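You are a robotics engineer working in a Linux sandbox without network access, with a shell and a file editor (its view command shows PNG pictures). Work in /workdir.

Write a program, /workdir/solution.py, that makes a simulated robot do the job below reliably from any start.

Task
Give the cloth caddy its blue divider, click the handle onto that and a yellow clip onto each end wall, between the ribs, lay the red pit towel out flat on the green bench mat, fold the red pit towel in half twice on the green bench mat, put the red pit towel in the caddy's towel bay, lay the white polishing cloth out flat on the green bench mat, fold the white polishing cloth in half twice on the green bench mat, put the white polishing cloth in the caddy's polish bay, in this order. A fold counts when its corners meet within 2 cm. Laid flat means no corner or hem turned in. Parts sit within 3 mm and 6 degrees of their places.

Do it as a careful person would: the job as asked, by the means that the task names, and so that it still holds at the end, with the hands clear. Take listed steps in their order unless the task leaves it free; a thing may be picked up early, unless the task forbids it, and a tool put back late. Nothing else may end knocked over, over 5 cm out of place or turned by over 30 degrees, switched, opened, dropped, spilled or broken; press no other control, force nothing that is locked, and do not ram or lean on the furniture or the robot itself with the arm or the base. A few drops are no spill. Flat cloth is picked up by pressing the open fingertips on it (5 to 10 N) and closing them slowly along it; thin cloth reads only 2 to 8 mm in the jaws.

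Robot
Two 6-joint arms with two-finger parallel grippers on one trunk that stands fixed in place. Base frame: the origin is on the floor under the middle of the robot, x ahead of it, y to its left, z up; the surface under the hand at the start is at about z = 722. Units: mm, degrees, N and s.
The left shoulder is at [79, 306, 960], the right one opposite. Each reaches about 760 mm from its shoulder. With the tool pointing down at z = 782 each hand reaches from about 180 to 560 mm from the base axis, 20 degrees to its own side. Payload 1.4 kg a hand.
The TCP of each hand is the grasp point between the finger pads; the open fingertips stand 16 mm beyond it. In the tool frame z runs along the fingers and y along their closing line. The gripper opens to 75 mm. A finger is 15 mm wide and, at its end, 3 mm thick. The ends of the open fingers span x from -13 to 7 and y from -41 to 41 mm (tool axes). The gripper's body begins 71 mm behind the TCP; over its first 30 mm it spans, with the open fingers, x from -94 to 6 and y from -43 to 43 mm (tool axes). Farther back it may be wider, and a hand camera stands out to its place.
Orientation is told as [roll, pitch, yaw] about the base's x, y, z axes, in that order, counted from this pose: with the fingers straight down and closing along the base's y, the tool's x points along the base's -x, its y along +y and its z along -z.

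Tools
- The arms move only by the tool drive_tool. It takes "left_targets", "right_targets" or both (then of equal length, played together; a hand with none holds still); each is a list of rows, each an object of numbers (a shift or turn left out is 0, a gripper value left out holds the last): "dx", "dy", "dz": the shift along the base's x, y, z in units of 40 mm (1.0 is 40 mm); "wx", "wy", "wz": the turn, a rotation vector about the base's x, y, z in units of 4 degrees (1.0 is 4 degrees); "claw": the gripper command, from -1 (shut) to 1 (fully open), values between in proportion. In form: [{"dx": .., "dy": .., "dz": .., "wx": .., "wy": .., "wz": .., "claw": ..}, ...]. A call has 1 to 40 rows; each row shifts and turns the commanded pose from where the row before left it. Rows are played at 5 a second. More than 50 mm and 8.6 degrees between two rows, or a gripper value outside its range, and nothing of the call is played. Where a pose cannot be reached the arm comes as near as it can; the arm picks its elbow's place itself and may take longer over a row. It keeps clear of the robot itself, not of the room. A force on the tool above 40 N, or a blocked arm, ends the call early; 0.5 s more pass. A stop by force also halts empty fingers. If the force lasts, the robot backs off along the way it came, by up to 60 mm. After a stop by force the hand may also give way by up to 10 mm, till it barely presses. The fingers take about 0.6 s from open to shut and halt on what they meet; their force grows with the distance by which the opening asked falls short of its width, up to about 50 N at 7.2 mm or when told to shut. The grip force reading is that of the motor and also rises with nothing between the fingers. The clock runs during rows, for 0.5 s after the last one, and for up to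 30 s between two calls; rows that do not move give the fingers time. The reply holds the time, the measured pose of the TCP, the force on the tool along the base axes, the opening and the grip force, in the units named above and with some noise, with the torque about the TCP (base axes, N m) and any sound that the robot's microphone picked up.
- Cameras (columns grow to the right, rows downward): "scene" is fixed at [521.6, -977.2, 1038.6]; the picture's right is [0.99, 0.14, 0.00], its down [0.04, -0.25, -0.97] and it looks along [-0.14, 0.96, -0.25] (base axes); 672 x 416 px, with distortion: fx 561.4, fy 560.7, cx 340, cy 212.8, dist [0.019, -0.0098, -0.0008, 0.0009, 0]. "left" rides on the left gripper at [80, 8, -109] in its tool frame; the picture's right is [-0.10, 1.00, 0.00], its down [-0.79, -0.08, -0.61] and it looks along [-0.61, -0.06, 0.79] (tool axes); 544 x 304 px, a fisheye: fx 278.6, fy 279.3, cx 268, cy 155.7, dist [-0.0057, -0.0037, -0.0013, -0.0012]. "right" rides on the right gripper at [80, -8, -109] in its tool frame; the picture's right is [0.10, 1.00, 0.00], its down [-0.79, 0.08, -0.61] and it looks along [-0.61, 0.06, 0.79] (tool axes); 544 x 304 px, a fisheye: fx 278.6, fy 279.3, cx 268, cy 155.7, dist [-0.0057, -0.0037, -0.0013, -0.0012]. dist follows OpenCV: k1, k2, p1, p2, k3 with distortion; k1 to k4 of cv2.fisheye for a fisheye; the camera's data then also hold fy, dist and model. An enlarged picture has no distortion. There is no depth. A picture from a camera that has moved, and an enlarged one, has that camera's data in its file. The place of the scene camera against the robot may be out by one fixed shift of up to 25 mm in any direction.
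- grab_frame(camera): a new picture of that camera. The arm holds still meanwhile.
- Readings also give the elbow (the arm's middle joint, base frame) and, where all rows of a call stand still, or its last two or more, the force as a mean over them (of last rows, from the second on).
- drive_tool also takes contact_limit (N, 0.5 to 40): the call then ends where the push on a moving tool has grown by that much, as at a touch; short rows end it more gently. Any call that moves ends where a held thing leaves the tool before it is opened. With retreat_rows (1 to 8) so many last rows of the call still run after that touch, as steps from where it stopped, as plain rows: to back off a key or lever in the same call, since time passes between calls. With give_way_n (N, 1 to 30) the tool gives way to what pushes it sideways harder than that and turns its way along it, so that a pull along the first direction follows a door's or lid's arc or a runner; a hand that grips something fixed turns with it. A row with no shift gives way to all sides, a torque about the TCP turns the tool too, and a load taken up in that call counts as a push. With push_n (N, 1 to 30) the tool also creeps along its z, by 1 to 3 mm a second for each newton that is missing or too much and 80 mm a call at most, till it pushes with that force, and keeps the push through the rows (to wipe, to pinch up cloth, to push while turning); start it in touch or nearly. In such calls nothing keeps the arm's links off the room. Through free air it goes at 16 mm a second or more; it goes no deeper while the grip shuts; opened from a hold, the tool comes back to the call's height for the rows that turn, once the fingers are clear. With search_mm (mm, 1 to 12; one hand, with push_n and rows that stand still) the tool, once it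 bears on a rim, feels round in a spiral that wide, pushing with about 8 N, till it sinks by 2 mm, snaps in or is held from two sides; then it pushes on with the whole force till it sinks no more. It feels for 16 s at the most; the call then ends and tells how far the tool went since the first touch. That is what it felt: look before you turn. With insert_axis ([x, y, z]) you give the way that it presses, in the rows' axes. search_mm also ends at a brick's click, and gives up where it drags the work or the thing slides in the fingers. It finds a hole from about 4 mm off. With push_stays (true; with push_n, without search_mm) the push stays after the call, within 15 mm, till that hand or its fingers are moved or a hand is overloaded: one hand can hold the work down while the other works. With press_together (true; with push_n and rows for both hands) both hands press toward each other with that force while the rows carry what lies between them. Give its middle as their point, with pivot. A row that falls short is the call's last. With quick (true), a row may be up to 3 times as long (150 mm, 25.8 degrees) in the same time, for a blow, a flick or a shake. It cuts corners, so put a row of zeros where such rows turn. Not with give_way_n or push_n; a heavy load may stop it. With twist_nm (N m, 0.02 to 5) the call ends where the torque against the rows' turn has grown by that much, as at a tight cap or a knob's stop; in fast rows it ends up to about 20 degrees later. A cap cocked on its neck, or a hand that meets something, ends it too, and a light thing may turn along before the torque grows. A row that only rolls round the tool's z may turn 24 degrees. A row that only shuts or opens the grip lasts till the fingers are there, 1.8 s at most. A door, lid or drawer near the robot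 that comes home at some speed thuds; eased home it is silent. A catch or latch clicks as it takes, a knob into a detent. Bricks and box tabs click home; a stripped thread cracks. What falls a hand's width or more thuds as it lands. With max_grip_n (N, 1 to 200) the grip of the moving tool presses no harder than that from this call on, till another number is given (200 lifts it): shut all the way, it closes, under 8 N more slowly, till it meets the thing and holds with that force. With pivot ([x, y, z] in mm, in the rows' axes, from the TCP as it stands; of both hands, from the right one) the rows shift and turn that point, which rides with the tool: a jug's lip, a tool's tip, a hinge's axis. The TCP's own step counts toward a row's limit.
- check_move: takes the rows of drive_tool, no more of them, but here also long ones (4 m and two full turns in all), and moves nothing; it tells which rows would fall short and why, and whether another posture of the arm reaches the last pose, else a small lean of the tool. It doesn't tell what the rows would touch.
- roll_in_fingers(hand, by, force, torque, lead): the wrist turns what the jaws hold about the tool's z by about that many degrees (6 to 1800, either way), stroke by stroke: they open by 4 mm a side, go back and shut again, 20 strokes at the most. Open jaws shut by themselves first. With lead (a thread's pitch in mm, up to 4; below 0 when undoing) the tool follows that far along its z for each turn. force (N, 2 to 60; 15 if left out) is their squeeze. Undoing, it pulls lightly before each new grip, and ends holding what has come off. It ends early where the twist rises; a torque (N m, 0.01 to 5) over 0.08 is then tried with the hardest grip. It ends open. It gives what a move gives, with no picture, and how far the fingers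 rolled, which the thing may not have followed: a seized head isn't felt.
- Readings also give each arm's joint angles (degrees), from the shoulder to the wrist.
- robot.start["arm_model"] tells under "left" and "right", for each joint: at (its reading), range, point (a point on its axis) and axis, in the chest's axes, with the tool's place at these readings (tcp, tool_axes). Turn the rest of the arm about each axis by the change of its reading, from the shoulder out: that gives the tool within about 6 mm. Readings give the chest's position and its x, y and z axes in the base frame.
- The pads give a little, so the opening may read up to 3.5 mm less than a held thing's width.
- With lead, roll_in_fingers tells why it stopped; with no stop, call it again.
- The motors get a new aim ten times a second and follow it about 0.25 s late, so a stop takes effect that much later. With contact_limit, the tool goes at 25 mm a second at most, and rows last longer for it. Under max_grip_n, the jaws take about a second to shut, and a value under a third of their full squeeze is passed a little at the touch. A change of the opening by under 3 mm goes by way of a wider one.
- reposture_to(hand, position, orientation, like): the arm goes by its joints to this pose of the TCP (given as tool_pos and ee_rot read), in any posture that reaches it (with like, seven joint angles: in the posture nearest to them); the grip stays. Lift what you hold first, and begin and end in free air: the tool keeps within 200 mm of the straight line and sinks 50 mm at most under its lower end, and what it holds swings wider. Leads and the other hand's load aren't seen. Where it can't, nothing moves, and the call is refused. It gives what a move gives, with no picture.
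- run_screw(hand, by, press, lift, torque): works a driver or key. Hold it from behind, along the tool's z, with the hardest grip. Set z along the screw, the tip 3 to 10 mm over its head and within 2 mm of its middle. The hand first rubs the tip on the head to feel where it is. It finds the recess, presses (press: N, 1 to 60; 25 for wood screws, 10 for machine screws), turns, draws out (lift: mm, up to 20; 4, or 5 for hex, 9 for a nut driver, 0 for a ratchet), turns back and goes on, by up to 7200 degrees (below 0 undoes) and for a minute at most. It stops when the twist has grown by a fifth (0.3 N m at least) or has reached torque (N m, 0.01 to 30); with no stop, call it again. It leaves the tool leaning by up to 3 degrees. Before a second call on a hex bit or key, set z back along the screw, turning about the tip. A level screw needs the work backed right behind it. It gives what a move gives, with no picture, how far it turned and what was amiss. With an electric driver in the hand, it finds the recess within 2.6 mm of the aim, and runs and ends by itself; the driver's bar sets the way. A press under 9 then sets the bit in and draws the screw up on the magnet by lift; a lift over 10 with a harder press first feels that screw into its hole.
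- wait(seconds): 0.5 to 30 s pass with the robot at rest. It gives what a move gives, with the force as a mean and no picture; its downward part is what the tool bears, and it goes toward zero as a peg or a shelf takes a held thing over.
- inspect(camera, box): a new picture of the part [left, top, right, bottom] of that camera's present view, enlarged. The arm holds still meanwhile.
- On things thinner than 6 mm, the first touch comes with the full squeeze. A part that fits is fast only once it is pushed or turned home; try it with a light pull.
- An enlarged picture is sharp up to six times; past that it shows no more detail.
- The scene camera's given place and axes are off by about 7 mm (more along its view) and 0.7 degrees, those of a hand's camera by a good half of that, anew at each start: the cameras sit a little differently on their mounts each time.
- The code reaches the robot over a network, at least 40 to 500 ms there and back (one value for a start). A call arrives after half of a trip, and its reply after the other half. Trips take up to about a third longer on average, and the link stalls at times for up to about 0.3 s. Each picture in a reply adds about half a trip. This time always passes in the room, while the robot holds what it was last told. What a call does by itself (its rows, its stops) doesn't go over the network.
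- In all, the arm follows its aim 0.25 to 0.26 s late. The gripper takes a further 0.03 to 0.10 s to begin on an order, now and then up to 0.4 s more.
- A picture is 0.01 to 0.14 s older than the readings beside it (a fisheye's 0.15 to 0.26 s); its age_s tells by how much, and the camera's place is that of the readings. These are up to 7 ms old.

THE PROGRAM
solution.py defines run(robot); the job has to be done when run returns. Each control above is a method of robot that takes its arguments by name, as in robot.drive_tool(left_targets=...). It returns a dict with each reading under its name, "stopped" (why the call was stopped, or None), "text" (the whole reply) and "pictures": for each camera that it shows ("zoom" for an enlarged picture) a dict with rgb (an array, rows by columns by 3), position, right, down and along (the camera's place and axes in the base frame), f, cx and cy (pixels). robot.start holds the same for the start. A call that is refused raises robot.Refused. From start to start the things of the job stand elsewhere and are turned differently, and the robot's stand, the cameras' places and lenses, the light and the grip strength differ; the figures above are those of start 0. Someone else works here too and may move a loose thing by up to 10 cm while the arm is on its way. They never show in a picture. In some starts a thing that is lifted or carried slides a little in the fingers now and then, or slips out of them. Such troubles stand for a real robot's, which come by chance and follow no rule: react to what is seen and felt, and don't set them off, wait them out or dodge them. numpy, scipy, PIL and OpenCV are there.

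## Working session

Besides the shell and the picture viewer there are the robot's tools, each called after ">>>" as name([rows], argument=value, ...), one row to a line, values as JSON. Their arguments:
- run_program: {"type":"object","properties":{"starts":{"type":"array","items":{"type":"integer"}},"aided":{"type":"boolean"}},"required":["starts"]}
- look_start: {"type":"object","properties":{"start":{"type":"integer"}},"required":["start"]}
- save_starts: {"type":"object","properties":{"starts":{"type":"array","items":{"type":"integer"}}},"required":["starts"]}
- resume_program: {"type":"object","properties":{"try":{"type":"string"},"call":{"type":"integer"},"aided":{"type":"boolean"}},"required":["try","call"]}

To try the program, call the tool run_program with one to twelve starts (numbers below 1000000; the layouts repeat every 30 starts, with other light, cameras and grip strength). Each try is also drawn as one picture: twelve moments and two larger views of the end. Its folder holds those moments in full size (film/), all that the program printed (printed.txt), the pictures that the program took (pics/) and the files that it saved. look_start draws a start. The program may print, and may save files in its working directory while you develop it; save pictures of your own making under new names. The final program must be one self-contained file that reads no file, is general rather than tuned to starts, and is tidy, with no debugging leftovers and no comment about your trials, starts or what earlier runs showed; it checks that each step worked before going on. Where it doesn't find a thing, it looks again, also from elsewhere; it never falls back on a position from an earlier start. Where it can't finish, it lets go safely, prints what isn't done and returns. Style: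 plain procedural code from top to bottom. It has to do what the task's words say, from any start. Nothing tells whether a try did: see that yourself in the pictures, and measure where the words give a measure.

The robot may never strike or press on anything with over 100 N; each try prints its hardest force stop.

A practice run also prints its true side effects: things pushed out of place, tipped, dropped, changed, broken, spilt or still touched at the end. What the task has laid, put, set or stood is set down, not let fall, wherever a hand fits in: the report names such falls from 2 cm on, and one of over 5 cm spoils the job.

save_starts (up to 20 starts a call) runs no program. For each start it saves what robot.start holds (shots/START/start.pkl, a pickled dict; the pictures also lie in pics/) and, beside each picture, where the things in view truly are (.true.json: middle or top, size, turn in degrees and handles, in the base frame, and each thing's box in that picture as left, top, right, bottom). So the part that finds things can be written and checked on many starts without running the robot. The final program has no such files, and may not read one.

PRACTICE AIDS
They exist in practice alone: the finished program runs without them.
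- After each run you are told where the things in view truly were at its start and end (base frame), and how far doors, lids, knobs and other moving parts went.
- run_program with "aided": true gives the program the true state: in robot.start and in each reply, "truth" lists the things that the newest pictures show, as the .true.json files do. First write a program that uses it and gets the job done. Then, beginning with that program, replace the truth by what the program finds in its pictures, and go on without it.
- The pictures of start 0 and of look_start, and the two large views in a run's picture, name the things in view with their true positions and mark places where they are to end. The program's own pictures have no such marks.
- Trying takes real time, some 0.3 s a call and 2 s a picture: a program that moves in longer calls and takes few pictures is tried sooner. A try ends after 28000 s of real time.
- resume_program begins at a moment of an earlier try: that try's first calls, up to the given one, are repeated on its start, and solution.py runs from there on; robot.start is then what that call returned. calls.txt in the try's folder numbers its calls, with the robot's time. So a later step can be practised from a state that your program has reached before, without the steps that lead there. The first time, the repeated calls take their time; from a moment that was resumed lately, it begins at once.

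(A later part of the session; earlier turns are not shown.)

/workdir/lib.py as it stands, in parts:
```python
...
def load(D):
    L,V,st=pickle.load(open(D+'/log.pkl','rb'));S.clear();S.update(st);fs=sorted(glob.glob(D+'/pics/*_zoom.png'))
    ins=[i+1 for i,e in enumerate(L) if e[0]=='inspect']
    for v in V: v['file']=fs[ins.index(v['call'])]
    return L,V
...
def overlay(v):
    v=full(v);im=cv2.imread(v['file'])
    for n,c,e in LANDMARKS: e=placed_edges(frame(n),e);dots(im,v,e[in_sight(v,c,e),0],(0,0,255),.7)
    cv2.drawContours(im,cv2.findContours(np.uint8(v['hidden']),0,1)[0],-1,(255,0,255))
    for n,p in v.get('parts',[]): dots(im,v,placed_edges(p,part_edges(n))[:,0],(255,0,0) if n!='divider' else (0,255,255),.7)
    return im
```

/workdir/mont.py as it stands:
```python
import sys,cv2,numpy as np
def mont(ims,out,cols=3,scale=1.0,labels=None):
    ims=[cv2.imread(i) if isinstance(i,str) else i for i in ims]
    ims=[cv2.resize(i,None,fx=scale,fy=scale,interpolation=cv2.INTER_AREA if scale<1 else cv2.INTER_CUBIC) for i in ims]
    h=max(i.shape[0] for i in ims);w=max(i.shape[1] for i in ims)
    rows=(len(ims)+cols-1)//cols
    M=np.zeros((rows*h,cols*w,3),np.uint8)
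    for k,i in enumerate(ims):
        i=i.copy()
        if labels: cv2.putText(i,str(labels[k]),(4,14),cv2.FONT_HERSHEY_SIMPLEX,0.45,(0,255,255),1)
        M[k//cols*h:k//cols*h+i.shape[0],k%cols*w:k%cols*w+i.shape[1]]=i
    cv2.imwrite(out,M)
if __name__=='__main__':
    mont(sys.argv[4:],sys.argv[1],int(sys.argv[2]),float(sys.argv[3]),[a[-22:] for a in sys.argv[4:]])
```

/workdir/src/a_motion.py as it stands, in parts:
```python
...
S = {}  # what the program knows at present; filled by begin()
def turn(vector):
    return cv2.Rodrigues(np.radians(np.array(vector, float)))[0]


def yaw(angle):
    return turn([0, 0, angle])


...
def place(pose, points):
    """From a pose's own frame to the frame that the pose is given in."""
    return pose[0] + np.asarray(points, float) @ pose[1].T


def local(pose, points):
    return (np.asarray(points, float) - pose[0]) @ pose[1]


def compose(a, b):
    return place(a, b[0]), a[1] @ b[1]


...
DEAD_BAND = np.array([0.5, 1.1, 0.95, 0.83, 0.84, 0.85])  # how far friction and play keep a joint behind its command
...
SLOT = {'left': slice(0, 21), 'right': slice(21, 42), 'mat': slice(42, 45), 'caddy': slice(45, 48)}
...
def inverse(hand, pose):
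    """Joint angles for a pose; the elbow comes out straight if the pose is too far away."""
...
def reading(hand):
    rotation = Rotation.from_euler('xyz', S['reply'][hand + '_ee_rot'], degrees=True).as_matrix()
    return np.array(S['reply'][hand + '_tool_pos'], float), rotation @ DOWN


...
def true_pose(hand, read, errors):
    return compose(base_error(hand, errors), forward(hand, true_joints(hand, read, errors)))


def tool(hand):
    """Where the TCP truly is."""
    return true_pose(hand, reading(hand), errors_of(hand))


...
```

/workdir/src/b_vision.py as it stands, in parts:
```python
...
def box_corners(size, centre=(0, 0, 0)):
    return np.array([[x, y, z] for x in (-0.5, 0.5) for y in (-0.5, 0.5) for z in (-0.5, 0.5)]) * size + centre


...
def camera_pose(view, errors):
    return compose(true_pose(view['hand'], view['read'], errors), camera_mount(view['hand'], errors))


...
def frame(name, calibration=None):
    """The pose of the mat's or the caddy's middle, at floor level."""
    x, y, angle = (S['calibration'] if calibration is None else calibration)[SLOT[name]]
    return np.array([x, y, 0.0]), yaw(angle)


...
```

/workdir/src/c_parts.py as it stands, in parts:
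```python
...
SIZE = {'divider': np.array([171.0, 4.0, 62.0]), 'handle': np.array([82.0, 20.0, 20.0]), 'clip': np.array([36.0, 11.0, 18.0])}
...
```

View /workdir/v/a.png

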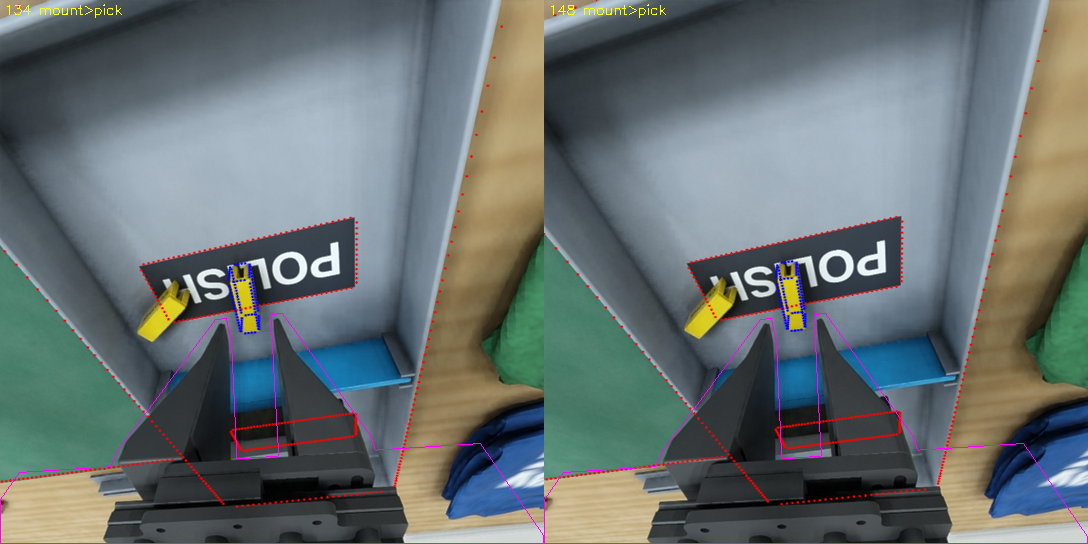

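```bash
cd /workdir; cat > t26.py <<'E'
exec(open('/workdir/lib.py').read())
L,V=load('runs/008_start10')
for c in (113,125,139,153,165):
    e=L[c-1];S['reply']=e[2];S['command']=e[3];S['calibration']=e[7]
    t=tool('left');h=compose(frame('caddy'),(np.array([0,0,788.]),yaw(90)))
    print(c,local(frame('caddy'),t[0]),e[2]['left_wrist_force'],e[2]['left_moment'],e[2]['stopped'])
    print(local(t,place(h,box_corners(SIZE['handle'])))[1::2])
print([ (t['name'],t.get('size'),t.get('centre')) for t in e[2]['truth']])
print(t[1])
E
python3 t26.py; ls runs/008_start10/film
```

```text
113 [-58.6  -5.9 759.4] [-2.0, 1.3, 6.2] [0.12, -0.32, 0.03] None
[[-76.0 -29.9 -27.7]
 [-56.2 -31.3 -30.7]
 [-70.1  51.9 -28.3]
 [-50.4  50.4 -31.3]]
125 [-58.5  -5.5 759.3] [0.3, -1.0, 8.0] [0.12, -0.41, 0.03] None
[[-76.3 -29.4 -27.6]
 [-56.6 -31.1 -30.7]
 [-69.6  52.3 -27.7]
 [-49.9  50.7 -30.8]]
139 [-59.2  -5.0 759.2] [-2.5, 2.2, 9.5] [0.12, -0.4, 0.03] None
[[-76.8 -30.1 -28.2]
 [-57.0 -31.6 -31.1]
 [-70.4  51.7 -28.1]
 [-50.7  50.1 -31.0]]
153 [-60.4  -6.8 758.3] [-1.3, 1.0, 7.1] [0.08, -0.31, 0.02] None
[[-78.0 -27.8 -29.2]
 [-58.2 -29.4 -32.1]
 [-71.3  53.9 -28.8]
 [-51.6  52.3 -31.7]]
165 [-58.3  -7.2 760.0] [-0.6, 0.6, 7.5] [0.06, -0.32, 0.05] None
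[[-75.4 -28.7 -27.1]
 [-55.7 -30.2 -30.1]
 [-69.6  53.1 -27.8]
 [-49.8  51.6 -30.7]]
[('blue divider', [171.0, 4.0, 62.0], [460.0, 42.0, 757.0]), ('carrying handle', [82.0, 20.0, 20.0], [461.0, 42.0, 788.0]), ('yellow label clip', [36.0, 11.0, 18.0], [400.0, 38.0, 735.0]), ('yellow label clip', [36.0, 11.0, 18.0], [397.0, -13.0, 735.0]), ('red pit towel', None, [610.0, -511.0, 739.0]), ('green bench mat', [326.0, 316.0], None), ("caddy's towel bay", [168.0, 166.0], None), ('white polishing cloth', None, [364.0, -480.0, 740.0]), ("caddy's polish bay", [168.0, 166.0], None), ('cloth caddy', [178.0, 363.0, 44.0], [460.0, 43.0, 744.0]), ('green club t-shirt', None, [417.0, 307.0, 748.0]), ('folded blue t-shirt', [215.0, 244.0, 21.0], [688.0, 314.0, 753.0]), ('folded blue t-shirt', [215.0, 244.0, 21.0], [685.0, 318.0, 732.0])]
[[-1.0  0.1  0.1]
 [ 0.1  1.0 -0.0]
 [-0.1  0.0 -1.0]]
00_0s.png
01_16s.png
02_34s.png
03_52s.png
04_69s.png
05_87s.png
06_113s.png
07_138s.png
08_165s.png
09_195s.png
10_232s.png
11_269s.png
```

```bash
cd /workdir; for s in 1 21; do echo == $s; awk '/===== clip -1/{p=1} p' runs/008_start$s/log.txt | grep -v "spot" | cut -c1-130; done
```

```text
== 1
103 ===== clip -1 211.1
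108 fit clip 0.94 err [ 0.6  0.4 -0.1] -1.26 tilt 0 0.0
108 fit clip 0.98 err [-0.6 -0.0  0.3] 0.42 tilt 0 0.0
108 carry left clip cost 0.58 w 11.0 tilt -0.0 [-3.0  0.0 -4.0] [231.1  45.7 760.0]
111 fit clip 0.49 err [-0.8  0.5  0.1] 0.82 tilt 0 0.01
114 settle True 3 [-0.2  1.0  0.2]
115 at grip [-1.3  1.6  0.8]
116 closed 10.1
119 fit clip 0.5 err [-1.2 -0.4 -0.8] -0.02 tilt 0 0.71
120 locate {'mat': 0.97, 'caddy': 0.96}
125 settle False 5 [-1.0  0.8 -0.6]
125 above clip felt [-1.0  0.8 18.4] true [-2.3  1.1 20.0] 0.0 1
126 lower 0.0 [-1.1  1.0 13.1] [0.9, -0.2, 5.9]
127 lower 0.0 [-0.8  0.8 12.7] [0.2, 0.4, 10.1]
127 stuck clip felt [-0.8  0.8 12.8] true [-2.3  0.1 15.0] 0.0 1
129 lower 0.0 [ 1.4 -0.2  0.7] [1.7, 0.4, 4.5]
130 TEXT mount>insert>lower ['heard: snap']
130 lower 8 [ 1.3 -0.1 -0.8] [0.9, -1.0, 11.4]
131 lower 18 [ 0.9 -0.2 -1.5] [0.1, 2.6, 20.2]
131 pushed clip felt [ 0.9 -0.3 -1.6] true [-0.3  0.1  1.0] 0.0 0
132 released clip felt 0 true [-0.3  0.1  1.0] 0.0 0
135 settle False 3 [ 2.2 -2.4 -0.3]
136 lower 0.0 [ 1.9 -2.3  3.5] [3.7, -1.7, 8.7]
137 lower 22 [ 1.7 -2.4  1.6] [0.0, 2.8, 27.2]
138 pressed clip felt 0 true [-0.5  0.0  1.0] 0.0 0
138 ===== clip 1 281.8
143 fit clip 0.97 err [ 0.6  0.3 -0.2] -1.31 tilt 0 0.0
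143 carry left clip cost 7.83 w 36.0 tilt 34.0 [0.0 2.0 0.7] [586.0  45.8 760.0]
146 fit clip 1.0 err [-0.2  4.0  0.4] -1.37 tilt 0 0.01
148 settle True 2 [0.7 1.0 0.7]
149 at grip [0.1 1.1 0.3]
150 closed 35.1
153 fit clip 0.58 err [2.2 2.9 1.5] -1.39 tilt 1 1.27
154 locate {'mat': 1.0, 'caddy': 0.69}
159 settle False 5 [-1.6 -3.6 -1.4]
159 above clip felt [-1.6 -3.6 17.6] true [-2.0 -5.2 17.0] 1.0 1
160 lower 0.0 [ 0.2 -4.1 14.9] [-0.5, -0.7, 2.1]
160 stuck clip felt [ 0.3 -4.2 14.9] true [-0.0 -5.2 15.0] 2.0 2
162 lower 0.0 [ 3.7 -2.7 14.7] [3.6, -1.9, 5.1]
165 fit clip 0.58 err [1.8 2.7 0.2] -1.08 tilt 1 1.19
166 locate {'mat': 1.0, 'caddy': 0.61}
171 settle False 5 [-3.8 -3.2  0.8]
171 above clip felt [-3.8 -3.2 19.8] true [-4.0 -5.2 20.0] 0.0 1
172 lower 0.0 [-0.3 -4.9 16.5] [0.4, 0.2, 1.2]
173 lower 0.0 [ 0.5 -4.8 13.8] [1.2, -0.5, 2.5]
173 stuck clip felt [ 0.7 -5.0 13.9] true [ 1.0 -7.2 14.0] 1.0 2
175 lower 0.0 [ 4.3 -3.1 14.5] [3.0, -1.8, 5.0]
178 fit clip 0.58 err [1.1 3.1 0.2] -0.05 tilt 1 1.24
179 locate {'mat': 1.0, 'caddy': 0.68}
184 settle False 5 [-1.2  1.0 -4.3]
184 above clip felt [-1.2  1.0 14.7] true [-1.0 -1.2 14.0] 1.0 1
185 lower 0.0 [ 0.1  1.2 10.1] [0.4, 0.6, 3.6]
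186 lower 0.0 [0.1 0.9 9.8] [-4.5, 3.0, 4.4]
187 lower 8 [-0.5  0.5  7.9] [-1.8, 1.0, 13.3]
188 TEXT mount>insert>lower ['stopped in row 4 (left hand): the arm was blocked (hand on something outside); the commanded pose is
188 lower 18 [-0.5  0.4  8.9] [0.3, 0.2, 5.3]
188 pushed clip felt [-0.3  0.6  8.9] true [-0.0 -1.2 10.0] 1.0 2
191 fit clip 0.58 err [0.2 4.0 0.1] 0.42 tilt 2 2.54
192 locate {'mat': 1.0, 'caddy': 0.65}
197 settle False 5 [-6.6  4.7 -4.6]
197 above clip felt [-6.6  4.7 14.4] true [-6.0  1.8 14.0] 0.0 1
198 lower 0.0 [-6.1  0.9  8.5] [-3.0, 2.2, 3.0]
199 lower 0.0 [-6.1  0.6  8.1] [-6.4, 2.6, 5.8]
200 lower 8 [-7.1  0.4  6.7] [-7.7, 4.1, 13.4]
201 lower 18 [-8.4 -0.8  4.4] [-6.6, 2.8, 24.8]
201 pushed clip felt [-9.0 -0.5  4.3] true [-6.0 -2.2  9.0] 0.0 1
202 released clip felt 0 true [ -9.0  -0.2 -25.0] 4.0 0
205 settle False 3 [-1.4  1.6 -3.7]
206 lower 0.0 [-1.4  1.4  0.1] [-3.1, 2.1, 0.0]
207 TEXT mount>press_home>lower ['stopped in row 4 (left hand): the arm was blocked (hand on something outside); the commanded pos
207 lower 22 [-3.5  1.0 -3.9] [1.5, -0.4, 4.3]
208 pressed clip felt 0 true [-10.5   0.0 -25.0] 4.0 0
210 END sim 416.2 real 676.88 cpu 4.91
== 21
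109 ===== clip -1 176.5
114 fit clip 0.75 err [ 1.0 -0.2  0.4] 1.05 tilt 0 0.0
114 fit clip 0.84 err [ 0.1 -1.1  0.1] -0.22 tilt 0 0.0
114 carry left clip cost 2.4 w 11.0 tilt 16.0 [-0.7  0.0 -4.5] [231.7  38.8 760.0]
117 fit clip 0.93 err [-0.2  0.7  0.7] -1.05 tilt 0 0.0
121 settle True 4 [0.5 0.3 0.1]
122 at grip [-1.2  0.7  0.3]
123 closed 9.7
126 fit clip 0.1 err [0.4 1.6 0.1] -1.03 tilt 1 2.36
127 locate {'mat': 0.89, 'caddy': 1.0}
132 settle True 5 [0.1 0.1 0.3]
132 above clip felt [ 0.1  0.1 19.3] true [-1.4 -0.0 18.0] 0.0 1
133 lower 0.0 [-0.2 -0.6 15.4] [0.2, 0.1, 6.9]
134 lower 0.0 [1.8 0.1 5.7] [1.2, 1.1, 2.5]
135 lower 0.0 [ 1.6 -0.1  2.6] [0.0, 0.5, 6.0]
136 lower 0.0 [ 1.8 -0.3  2.7] [-0.1, 0.8, 8.4]
137 TEXT mount>insert>lower ['heard: snap']
137 lower 8 [2.4 0.3 1.4] [1.0, 0.6, 14.8]
138 lower 18 [2.3 1.1 1.0] [-0.7, 1.8, 25.9]
138 pushed clip felt [2.5 1.2 1.0] true [ 0.6 -0.0  1.0] 1.0 0
139 released clip felt 0 true [ 0.6 -0.0  1.0] 1.0 0
142 settle True 3 [1.1 0.2 0.4]
143 lower 0.0 [ 0.8 -0.0 -1.1] [0.3, 0.4, 1.8]
144 lower 22 [-0.1  0.9 -7.7] [2.1, -1.8, 23.0]
145 pressed clip felt 0 true [0.5 0.0 1.0] 1.0 0
145 ===== clip 1 234.8
150 fit clip 0.82 err [ 0.2 -1.5  0.1] -0.1 tilt 0 0.0
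150 carry right clip cost 10.15 w 11.0 tilt -8.0 [ 4.9  0.0 -3.5] [ 295.3 -106.7  733.0]
150 carry left clip cost 6.8 w 36.0 tilt 38.0 [0.0 2.6 0.8] [587.7  38.2 760.0]
153 fit clip 0.49 err [2.8 3.7 0.3] 1.71 tilt 0 0.0
155 settle True 2 [-0.1  1.3  0.4]
156 at grip [-1.1 -0.0  1.7]
157 closed 10.0
160 fit clip 0.93 err [-1.0  1.3  2.4] -0.52 tilt 1 1.39
165 fit clip 0.63 err [-0.8  2.6  0.3] -1.24 tilt 0 0.01
167 settle True 2 [-0.9 -0.7 -1.0]
168 at grip [-1.5  0.1 -0.6]
169 closed 34.7
172 fit clip 0.43 err [-0.5  4.3  1.5] 0.01 tilt 0 0.37
173 locate {'mat': 1.0, 'caddy': 0.96}
177 settle True 4 [-0.9  0.2 -1.0]
177 above clip felt [-0.9  0.2 18.0] true [ 2.5 -2.0 20.0] 1.0 0
178 lower 0.0 [ 0.6 -0.7 12.9] [0.5, 0.2, 3.2]
179 lower 0.0 [ 2.9 -1.8 12.8] [-2.4, 2.4, 4.5]
179 stuck clip felt [ 3.1 -1.9 13.0] true [ 6.5 -3.0 15.0] 1.0 2
181 lower 0.0 [ 6.1 -2.2  9.0] [0.7, -0.7, 1.7]
182 lower 0.0 [ 6.3 -1.9  5.6] [0.0, 0.5, 2.4]
183 lower 0.0 [ 6.3 -1.9  5.3] [1.0, 0.4, 1.9]
184 lower 8 [ 5.4 -1.5 -7.2] [0.1, 0.5, 6.6]
185 TEXT mount>insert>lower ['stopped in row 4 (left hand): the arm was blocked (hand on something outside); the commanded pose is
185 lower 18 [ 10.7  -3.4 -14.3] [5.0, -3.1, 0.1]
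185 pushed clip felt [ 11.2  -3.7 -14.1] true [ 16.5  -4.0 -11.0] 2.0 3
186 released clip felt 0 true [ 16.4  -7.4 -29.0] 8.0 0
189 settle False 3 [-0.3  2.0  0.1]
190 lower 0.0 [ 1.0 -1.4  1.6] [0.8, -0.1, 2.0]
191 TEXT mount>press_home>lower ['stopped in row 4 (left hand): the arm was blocked (hand on something outside); the commanded pos
191 lower 22 [ -7.0   1.5 -16.6] [2.5, -0.9, 4.9]
192 pressed clip felt 0 true [ 16.4  -7.4 -29.0] 8.0 0
194 END sim 335.9 real 559.58 cpu 10.85
```

```bash
cd /workdir; cat > t27.py <<'E'
exec(open('/workdir/lib.py').read())
rows=[]
for D in sorted(glob.glob('runs/008_*')):
    L,V=load(D);prev=None
    for i,e in enumerate(L):
        if e[0]!='drive_tool' or not e[4].endswith('settle') : prev=None;continue
        h='left' if 'left_targets' in e[1] else 'right'
        S['reply']=e[2];q=inverse(h,reading(h));c=inverse(h,e[3][h])
        # command history
        p=e[3][h];cs=[c]
        for r in e[1][h+'_targets'][::-1][:5]:
            p=(p[0]-40*np.array([r['dx'],r['dy'],r['dz']]),turn(-4*np.array([r['wx'],r['wy'],r['wz']]))@p[1]);cs.append(inverse(h,p))
        run=c-cs[4]
        rows.append((D[-7:],i+1,e[4].split('>')[-2],c-q,run,prev is not None and (q-prev[0]),prev is not None and (c-prev[1]),e[2][h+'_wrist_force']))
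        prev=(q,c)
np.set_printoptions(precision=2)
for r in rows:
    if r[0] in('_start1',) and r[1]>148 and r[2]!='press_home': print(r[1],r[2],'lag',r[3],'run',r[4],'dq',r[5],'dc',r[6])
for j in range(6):
    for lo,hi in((0,1.0),(1.0,9)):
        x=np.array([(r[5][j],r[6][j]) for r in rows if r[5] is not False and r[2]=='pick' and lo<=abs(r[4][j])-2*DEAD_BAND[j]<hi])
        if len(x)>3: print(j,lo,len(x),'slope',np.polyfit(x[:,1],x[:,0],1)[0].round(2),'res',(x[:,0]-x[:,1]).std().round(2),'dc',x[:,1].std().round(2))
E
python3 t27.py
```

```text
155 settle lag [-0.32  1.30  1.02 -1.21 -0.54 -0.41] run [-1.70  2.91  2.62 -3.09 -2.38 -2.40] dq False dc False
156 settle lag [-0.14  1.09  1.31 -0.99 -0.65 -0.58] run [-1.70  2.91  2.62 -3.09 -2.38 -2.40] dq [-0.15  0.44 -0.19 -0.61  0.27  0.39] dc [ 0.02  0.22  0.10 -0.39  0.16  0.22]
157 settle lag [-0.10  0.95  1.41 -1.27 -0.51 -0.36] run [-1.70  2.91  2.62 -3.09 -2.38 -2.40] dq [ 0.17 -0.01  0.16  0.41 -0.21 -0.35] dc [ 0.21 -0.15  0.26  0.13 -0.07 -0.13]
158 settle lag [-0.40  0.63  1.19 -1.01 -0.11 -0.63] run [-1.70  2.91  2.62 -3.09 -2.38 -2.40] dq [ 0.38  0.18  0.35 -0.48 -0.29  0.47] dc [ 0.09 -0.14  0.13 -0.22  0.11  0.20]
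159 settle lag [-0.17  0.61  1.08 -0.80 -0.59 -0.58] run [-1.70  2.91  2.62 -3.09 -2.38 -2.40] dq [-0.55 -0.27 -0.06 -0.02  0.89 -0.28] dc [-0.33 -0.29 -0.17  0.19  0.42 -0.23]
167 settle lag [-0.13  1.27  1.25 -1.34 -0.54 -0.36] run [-1.70  2.92  2.61 -3.08 -2.38 -2.40] dq False dc False
168 settle lag [-0.26  1.68  0.52 -0.81 -0.41 -0.62] run [-1.70  2.92  2.61 -3.08 -2.38 -2.40] dq [ 0.38 -0.22  1.02 -1.04  0.02  0.54] dc [ 0.25  0.20  0.29 -0.50  0.16  0.28]
169 settle lag [-0.16  0.94  1.69 -1.35 -0.58 -0.23] run [-1.70  2.92  2.61 -3.08 -2.38 -2.40] dq [-0.22  1.12 -1.75  0.92  0.31 -0.60] dc [-0.12  0.38 -0.58  0.38  0.14 -0.21]
170 settle lag [-0.44  0.55  1.03 -0.48 -0.05 -0.99] run [-1.70  2.92  2.61 -3.08 -2.38 -2.40] dq [ 0.37 -0.20  1.58 -1.27 -0.65  1.11] dc [ 0.10 -0.58  0.91 -0.40 -0.13  0.36]
171 settle lag [-0.22  0.96  0.87 -1.13 -0.62 -0.30] run [-1.70  2.92  2.61 -3.08 -2.38 -2.40] dq [-0.51 -0.81 -0.27  1.32  1.08 -1.34] dc [-0.29 -0.41 -0.43  0.68  0.50 -0.65]
180 settle lag [-0.27  1.13  0.46 -0.88 -0.60 -0.50] run [-1.70  2.92  2.60 -3.08 -2.38 -2.40] dq False dc False
181 settle lag [-0.40  1.50 -0.07 -1.19 -0.83 -0.60] run [-1.70  2.92  2.60 -3.08 -2.38 -2.40] dq [ 0.20 -0.28  0.15  0.20  0.33  0.23] dc [ 0.08  0.08 -0.38 -0.11  0.10  0.14]
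182 settle lag [-0.34  1.80 -0.01 -0.36 -0.65 -0.44] run [-1.70  2.92  2.60 -3.08 -2.38 -2.40] dq [-0.18  0.02 -0.61 -1.10 -0.36 -0.23] dc [-0.12  0.32 -0.55 -0.28 -0.18 -0.07]
183 settle lag [-0.34  1.35  0.99 -0.97 -0.68 -0.61] run [-1.70  2.92  2.60 -3.08 -2.38 -2.40] dq [ 0.03  0.75 -1.03  1.26  0.16  0.31] dc [ 0.04  0.30 -0.03  0.65  0.13  0.14]
184 settle lag [-0.22  1.09  0.51 -0.62 -0.13 -0.44] run [-1.70  2.92  2.60 -3.08 -2.38 -2.40] dq [-0.11 -0.07  1.36 -0.78 -0.55 -0.31] dc [ 0.01 -0.33  0.89 -0.42 -0.00 -0.14]
193 settle lag [-0.11  0.78  0.95 -2.07 -1.01 -0.76] run [-1.70  2.92  2.60 -3.08 -2.38 -2.40] dq False dc False
194 settle lag [-0.31  0.65 -0.00 -2.47 -1.29 -1.02] run [-1.70  2.92  2.60 -3.08 -2.38 -2.40] dq [ 0.47 -0.09  1.00 -0.70  0.04  0.17] dc [ 0.27 -0.22  0.05 -1.11 -0.24 -0.09]
195 settle lag [-0.22  0.46  0.12 -3.83 -1.25 -0.92] run [-1.70  2.92  2.60 -3.08 -2.38 -2.40] dq [-0.29  0.06 -0.97  0.96 -0.32 -0.34] dc [-0.20 -0.14 -0.85 -0.39 -0.28 -0.24]
196 settle lag [-0.12  0.35 -1.08 -2.35 -1.10 -0.70] run [-1.70  2.92  2.60 -3.08 -2.38 -2.40] dq [-0.03 -0.09  1.19 -1.48 -0.16 -0.17] dc [ 0.07 -0.19 -0.01 -0.00 -0.01  0.05]
197 settle lag [-0.29  0.64 -1.49 -3.10 -1.52 -0.90] run [-1.70  2.92  2.60 -3.08 -2.38 -2.40] dq [ 0.30 -0.41 -0.27  0.75  0.56  0.40] dc [ 0.13 -0.12 -0.69  0.00  0.13  0.20]
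203 settle lag [-0.00  0.40  1.41 -1.59 -0.01 -0.82] run [-1.70  2.96  2.60 -3.06 -2.38 -2.40] dq False dc False
204 settle lag [-0.18  0.40  0.76 -1.41 -0.49 -1.13] run [-1.70  2.96  2.60 -3.06 -2.38 -2.40] dq [ 0.60 -0.54  1.09 -0.90  1.19  0.18] dc [ 0.42 -0.55  0.43 -0.71  0.70 -0.14]
205 settle lag [-0.20  0.38  0.16 -0.93 -0.32 -0.88] run [-1.70  2.96  2.60 -3.06 -2.38 -2.40] dq [-0.16 -0.06  0.10 -0.43 -0.57 -0.55] dc [-0.18 -0.08 -0.49  0.05 -0.40 -0.29]
```

```bash
cd /workdir; cat > t28.py <<'E'
exec(open('/workdir/lib.py').read())
ims=[];names=[]
for D,cs in (('runs/008_start1',(119,146,153,154)),('runs/008_start21',(126,165,172,173))):
    L,V=load(D)
    for v in V:
        if v['call'] in cs: ims.append(overlay(v));names.append(str(v['call']))
mont(ims,'v/a.png',4,0.9,names)
E
python3 t28.py
```

```text
(no output)
```

View /workdir/v/a.png

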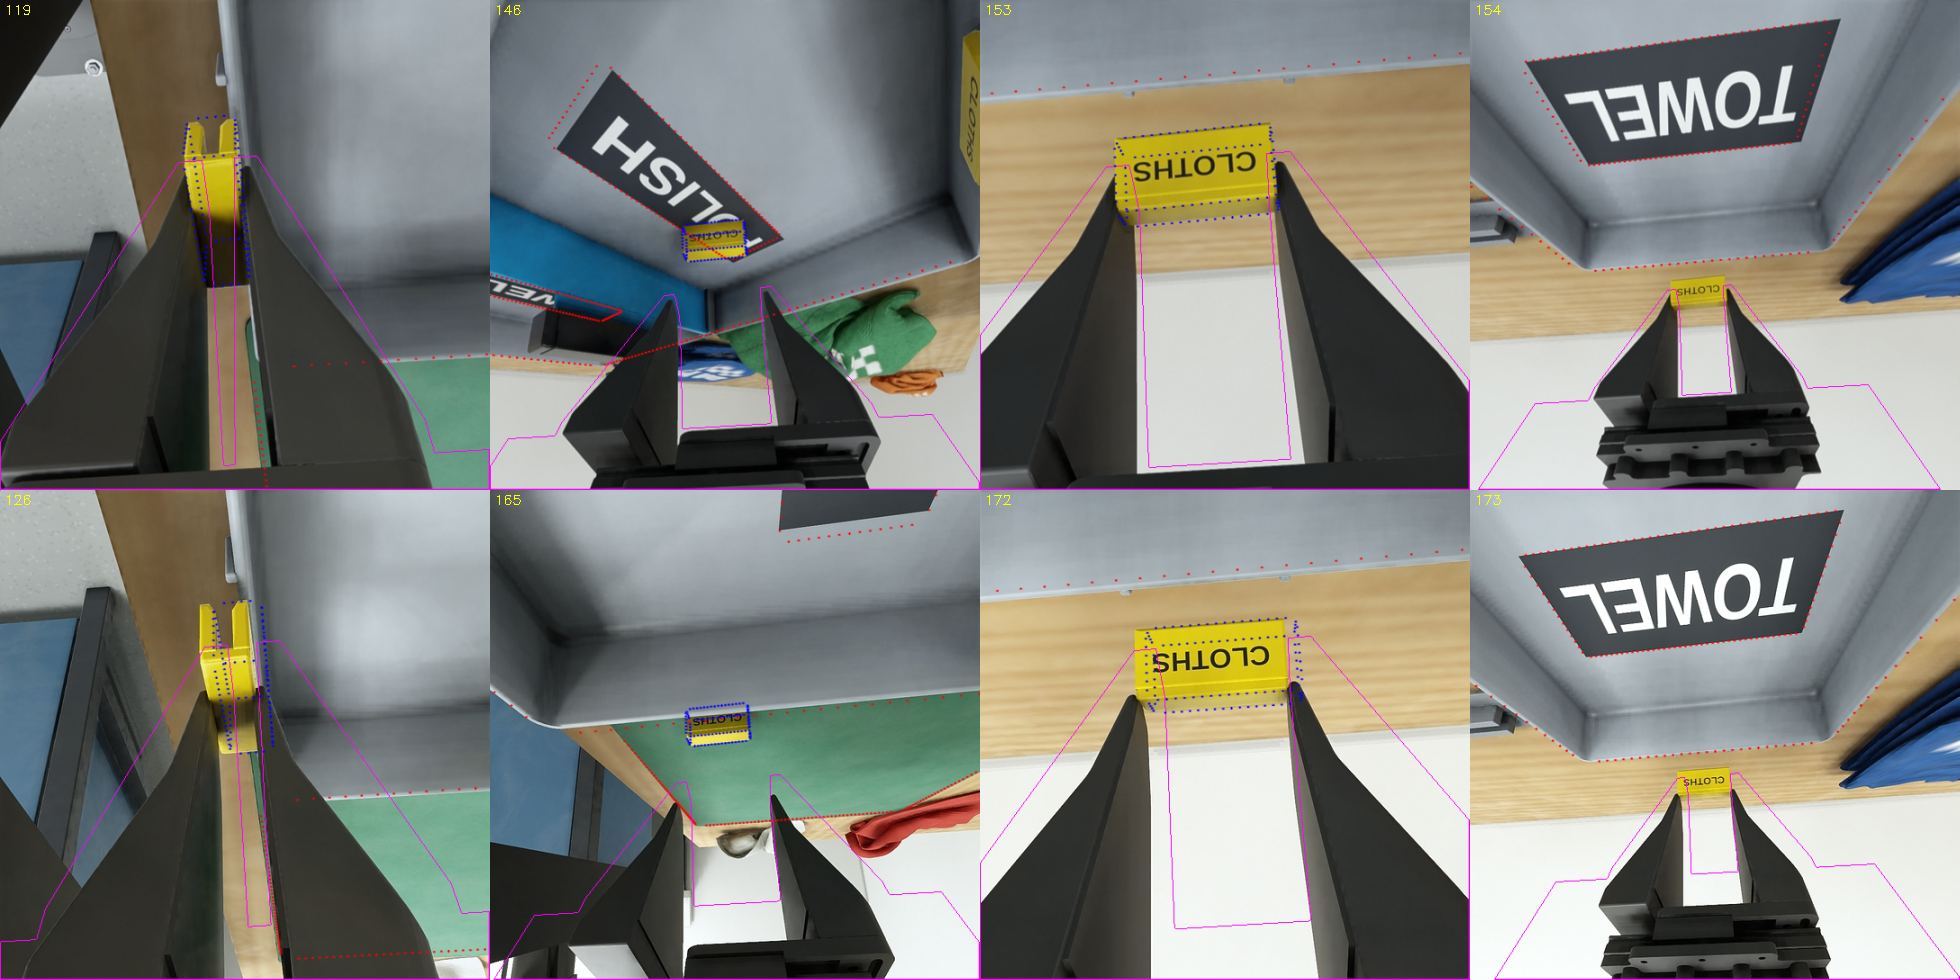

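```bash
cd /workdir; cat > t28.py <<'E'
exec(open('/workdir/lib.py').read())
ims=[];names=[]
for D in sorted(glob.glob('runs/008_*')):
    L,V=load(D)
    for v in V:
        if 'fingertips' in v['who']:
            v['cal']=L[v['call']][7];v['camera']=camera_pose(v,v['cal'][SLOT[v['hand']]]);v['tool']=true_pose(v['hand'],v['read'],v['cal'][SLOT[v['hand']]])
            ims.append(overlay(v)[:330]);names.append(D[-7:]+v['hand'])
    if D[-7:] in('start21','_start1'):
        last=None
        for i,e in enumerate(L):
            c=e[7]
            if last is None or abs(c[:21]-last[:21]).max()>.3: print(i,c[:18],c[45:]-L[40][7][45:])
            last=c
mont(ims,'v/a.png',4,0.8,names)
E
python3 t28.py
```

```text
0 [ 0.0 -0.5  0.2  0.0  0.0  0.0  0.0  0.0  0.0  0.0  0.0  0.0  0.0  0.0  0.0  0.0 -0.6  0.0] [-408.2  -44.8    0.1]
16 [ 0.0 -0.5  0.2  0.0  0.0  0.0  1.2  3.0  1.5 -0.1  0.1  0.0  0.0  0.0  0.0  0.0 -0.6  0.0] [-8.2 -4.8  3.1]
18 [-0.0 -0.5  0.3 -1.2 -1.2  1.5  1.3  2.9  1.5 -0.2  0.0  0.0 -1.1  0.3 -0.3  0.0 -0.7 -0.0] [-8.2 -4.8  3.1]
22 [ 0.1 -0.4 -0.1 -1.3 -0.6  2.1  1.2  2.0  1.2 -0.5  0.1 -0.2 -1.1 -0.1 -0.3  0.1 -0.8  0.0] [ 0.1 -0.1  0.3]
24 [ 0.2 -0.7  0.3 -1.5 -0.3  2.5  0.9  1.7  0.8 -0.6  0.3 -0.2 -0.5 -0.9 -1.0  0.1 -1.0  0.1] [-0.0  0.9  0.1]
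26 [ 0.3 -0.7  0.6 -1.9 -0.1  2.7  0.9  1.7  0.8 -0.6  0.3 -0.2 -0.2 -1.1  0.4  0.2 -1.0  0.1] [-0.7  0.7 -0.1]
29 [ 0.3 -0.6  0.7 -1.9 -0.0  2.7  1.1  1.6  0.8 -0.6  0.2 -0.3 -0.1 -1.2  0.1  0.1 -1.2  0.1] [-1.1  0.2 -0.0]
31 [ 0.3 -0.5  0.6 -2.0 -0.1  2.8  1.4  1.7  0.8 -0.6  0.2 -0.3 -0.3 -1.4  0.9  0.1 -1.1  0.1] [-0.7  0.4 -0.1]
34 [ 0.4 -0.6  0.6 -1.9 -0.1  2.8  1.4  1.6  0.8 -0.6  0.2 -0.3 -0.0 -2.1  0.7  0.1 -1.1  0.2] [-0.0  0.2  0.0]
47 [ 0.3 -0.6  0.5 -1.9 -0.1  2.8  1.4  1.6  0.8 -0.6  0.2 -0.3  0.6 -1.7  0.6  0.1 -1.1  0.1] [0.7 0.5 0.0]
74 [ 0.4 -0.5  0.6 -1.9 -0.2  2.8  1.7  1.6  0.8 -0.6  0.0 -0.3  0.5 -1.8  1.1  0.0 -1.1  0.1] [0.8 0.5 0.0]
77 [ 0.3 -0.5  0.6 -1.9 -0.1  2.7  1.9  1.5  0.6 -0.6  0.0 -0.3  0.8 -1.8  0.1 -0.0 -1.3  0.1] [-0.1  0.9  0.1]
0 [ 0.0 -0.5  0.2  0.0  0.0  0.0  0.0  0.0  0.0  0.0  0.0  0.0  0.0  0.0  0.0  0.0 -0.6  0.0] [-408.9  -40.0   -0.0]
16 [ 0.0 -0.5  0.2  0.0  0.0  0.0  1.5 -0.5  1.5  0.0  0.1 -0.0  0.0  0.0  0.0  0.0 -0.6  0.0] [ 6.1 10.0  3.0]
18 [-0.1 -0.4  0.3 -3.2 -0.8  0.1  1.8 -0.7  1.6 -0.1 -0.0  0.0 -2.0  0.4 -0.9  0.0 -0.7 -0.0] [ 6.1 10.0  3.0]
22 [ 0.1 -0.2  0.2 -4.2 -1.1  0.2  4.2 -2.2 -5.4 -0.1  0.6  0.0 -0.4  0.1 -2.8  0.1 -0.4  0.0] [-0.9 -0.2 -0.4]
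24 [ 0.2 -0.3  0.6 -4.7 -0.9  0.9  4.5 -3.0 -6.9 -0.2  0.8 -0.1  0.1 -0.7 -3.0  0.1 -0.4  0.1] [-0.3  1.1 -0.6]
26 [-0.1 -0.5 -0.4 -3.0 -1.1 -0.1  3.1 -2.4 -4.6 -0.3  0.8 -0.0 -1.6 -0.1 -8.4 -0.0 -0.5 -0.1] [ 1.8  0.6 -0.3]
29 [-0.2 -0.4 -0.1 -3.1 -0.9 -0.2  3.3 -2.5 -4.5 -0.4  0.8  0.0 -1.4  0.0 -8.3 -0.1 -0.8 -0.1] [ 0.3  0.0 -0.3]
31 [-0.2 -0.5  0.1 -3.2 -0.9 -0.3  2.9 -2.3 -3.9 -0.3  0.8 -0.0 -1.3  0.2 -8.1 -0.1 -0.9 -0.1] [-0.0  0.1 -0.2]
34 [-0.1 -0.4  0.1 -3.3 -1.0 -0.3  2.8 -2.2 -3.8 -0.3  0.8 -0.0 -1.9 -1.2 -7.6 -0.1 -0.9 -0.0] [ 0.1  0.2 -0.0]
79 [-0.1 -0.3  0.0 -3.2 -0.9 -0.4  3.2 -2.4 -4.1 -0.3  0.7  0.0 -2.1 -1.2 -8.0 -0.2 -0.9 -0.0] [-0.1 -0.6  0.0]
84 [-0.1 -0.3 -0.3 -3.2 -1.0 -0.3  3.5 -2.4 -4.4 -0.3  0.7 -0.0 -2.2 -1.3 -8.4 -0.2 -0.9 -0.0] [ 0.3 -0.7 -0.0]
92 [-0.0 -0.1 -0.2 -3.1 -0.9 -0.3  4.0 -2.4 -5.0 -0.2  0.6 -0.0 -2.2 -1.4 -8.5 -0.2 -0.9 -0.0] [ 0.4 -0.8 -0.0]
112 [-0.1  0.0 -0.3 -3.1 -0.9 -0.4  4.2 -2.5 -5.2 -0.2  0.6 -0.0 -2.3 -1.3 -8.8 -0.2 -1.0 -0.0] [ 0.3 -1.2 -0.0]
117 [-0.1  0.2  0.0 -3.1 -1.1 -0.4  4.4 -2.2 -5.3 -0.1  0.6 -0.0 -2.5 -1.2 -8.6 -0.3 -0.9 -0.0] [ 0.3 -1.2 -0.0]
127 [-0.1  0.4 -0.4 -2.9 -1.1 -0.2  4.2 -2.3 -5.4 -0.1  0.6 -0.2 -2.8 -1.3 -8.9 -0.3 -1.0 -0.0] [ 1.1 -1.5 -0.1]
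173 [-0.1  0.4 -0.5 -2.9 -1.2 -0.1  4.5 -2.5 -5.8 -0.1  0.6 -0.3 -2.9 -1.2 -9.3 -0.5 -1.1 -0.1] [ 0.8 -1.7 -0.0]
```

View /workdir/v/a.png

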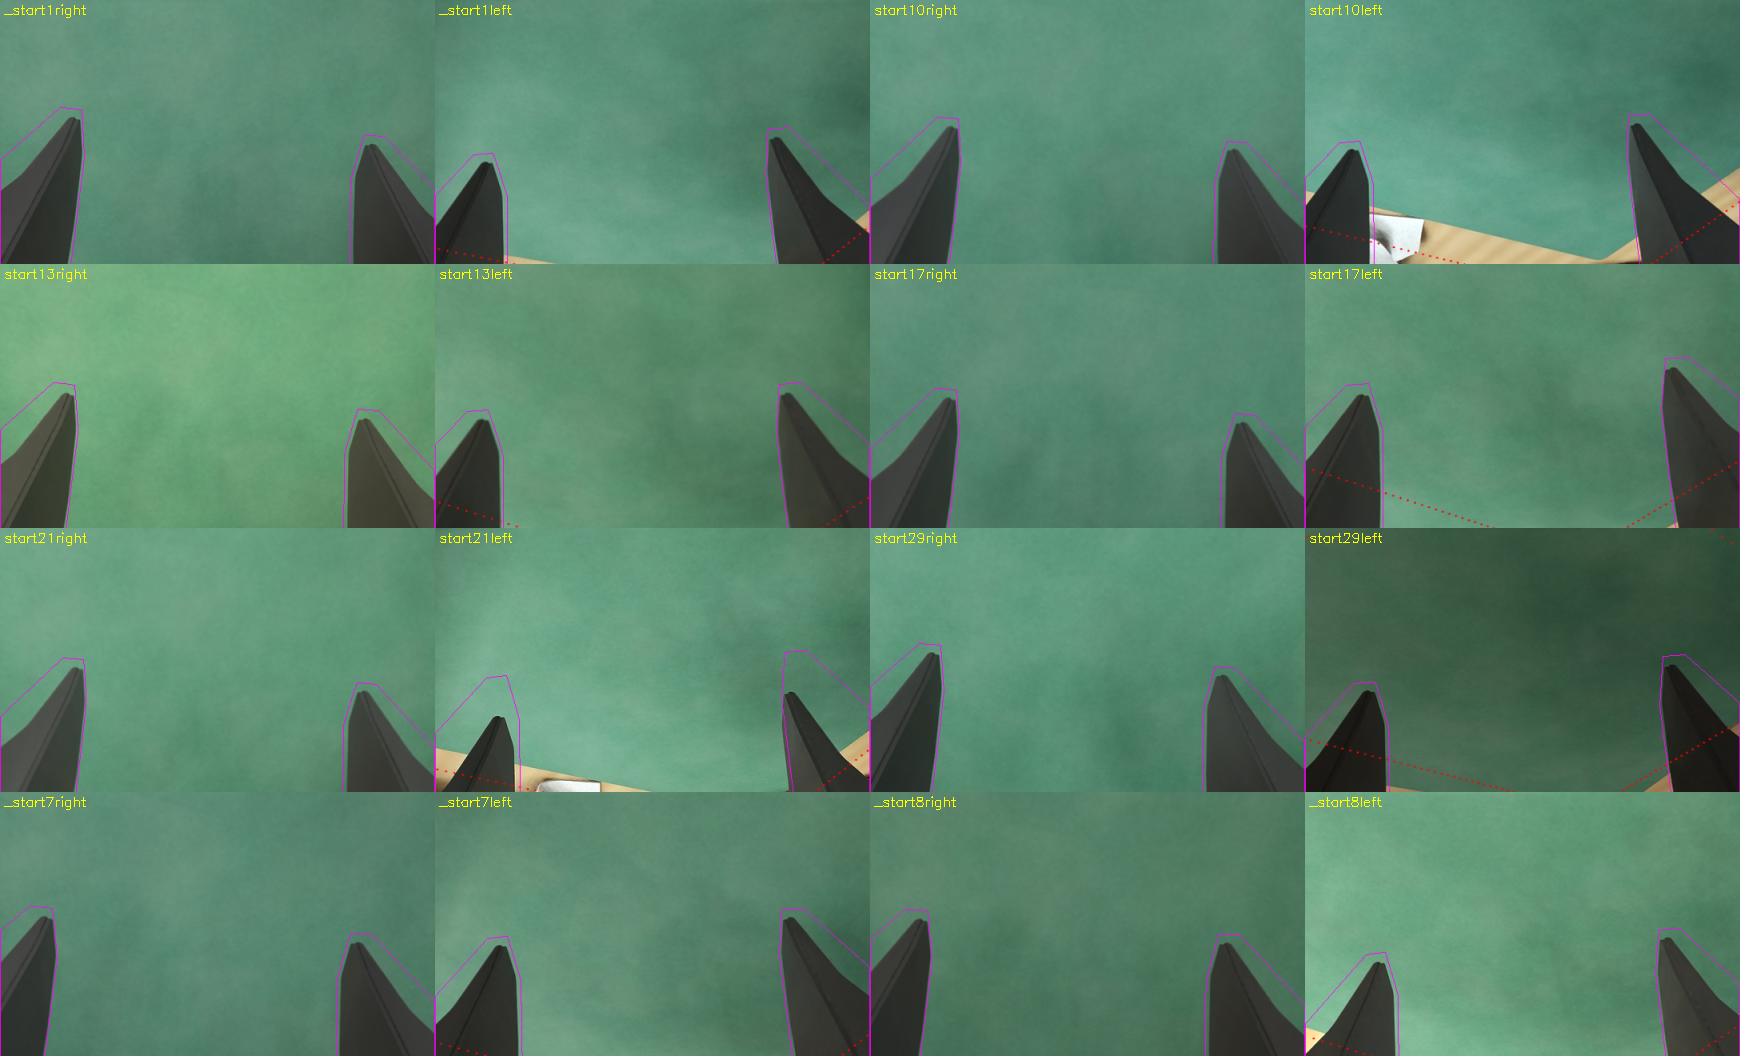

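```bash
cd /workdir; cat mont.py; ls runs/006_start9/pics runs/006_start2/pics | tr '\n' ' '; cat > t28.py <<'E'
import glob,cv2
from mont import mont
ims=[];names=[]
for s in (9,5,2,6):
    fs=[f for f in sorted(glob.glob(f'runs/006_start{s}/pics/*.png')) if '000_' not in f]
    for f in fs[-7:]:
        im=cv2.imread(f);k=400/max(im.shape[:2]);im=cv2.resize(im,None,fx=k,fy=k,interpolation=cv2.INTER_AREA);im=cv2.copyMakeBorder(im,0,400-im.shape[0],0,400-im.shape[1],0)
        ims.append(im);names.append(f[9:].replace('pics/',''))
mont(ims,'v/a.png',7,0.7,names)
E
python3 t28.py; grep -h "lies_open" runs/006_start9/*.txt | tail -2 | cut -c1-900
```

```text
import sys,cv2,numpy as np
def mont(ims,out,cols=3,scale=1.0,labels=None):
    ims=[cv2.imread(i) if isinstance(i,str) else i for i in ims]
    ims=[cv2.resize(i,None,fx=scale,fy=scale,interpolation=cv2.INTER_AREA if scale<1 else cv2.INTER_CUBIC) for i in ims]
    h=max(i.shape[0] for i in ims);w=max(i.shape[1] for i in ims)
    rows=(len(ims)+cols-1)//cols
    M=np.zeros((rows*h,cols*w,3),np.uint8)
    for k,i in enumerate(ims):
        i=i.copy()
        if labels: cv2.putText(i,str(labels[k]),(4,14),cv2.FONT_HERSHEY_SIMPLEX,0.45,(0,255,255),1)
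        M[k//cols*h:k//cols*h+i.shape[0],k%cols*w:k%cols*w+i.shape[1]]=i
    cv2.imwrite(out,M)
if __name__=='__main__':
    mont(sys.argv[4:],sys.argv[1],int(sys.argv[2]),float(sys.argv[3]),[a[-22:] for a in sys.argv[4:]])
runs/006_start2/pics: 000_left.json 000_left.png 000_right.json 000_right.png 000_scene.json 000_scene.png 006_left.json 006_left.png 010_zoom.json 010_zoom.png 014_zoom.json 014_zoom.png 019_zoom.json 019_zoom.png 024_zoom.json 024_zoom.png 028_zoom.json 028_zoom.png 032_zoom.json 032_zoom.png 038_zoom.json 038_zoom.png 040_zoom.json 040_zoom.png 043_scene.json 043_scene.png 045_scene.json 045_scene.png 049_scene.json 049_scene.png 054_zoom.json 054_zoom.png  runs/006_start9/pics: 000_left.json 000_left.png 000_right.json 000_right.png 000_scene.json 000_scene.png 008_zoom.json 008_zoom.png 012_zoom.json 012_zoom.png 017_zoom.json 017_zoom.png 020_zoom.json 020_zoom.png 022_scene.json 022_scene.png 024_scene.json 024_scene.png 028_scene.json 028_scene.png 033_zoom.json 033_zoom.png {'name': 'red pit towel', 'centre': [389.0, -286.0, 876.0], 'corners': [[379.0, -338.0, 839.0], [476.0, -305.0, 989.0], [393.0, -214.0, 768.0], [349.0, -309.0, 808.0]], 'top_z': 1029.0, 'own_corners': [[352.0, -273.0, 727.0], [462.0, -292.0, 900.0], [476.0, -305.0, 989.0], [381.0, -326.0, 758.0]], 'lies_open': 0.13}
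{'name': 'red pit towel', 'centre': [435.0, -266.0, 741.0], 'corners': [[340.0, -351.0, 725.0], [534.0, -337.0, 727.0], [533.0, -197.0, 727.0], [295.0, -267.0, 751.0]], 'top_z': 773.0, 'own_corners': [[506.0, -261.0, 729.0], [342.0, -296.0, 728.0], [340.0, -351.0, 725.0], [534.0, -337.0, 727.0]], 'lies_open': 0.36}
```

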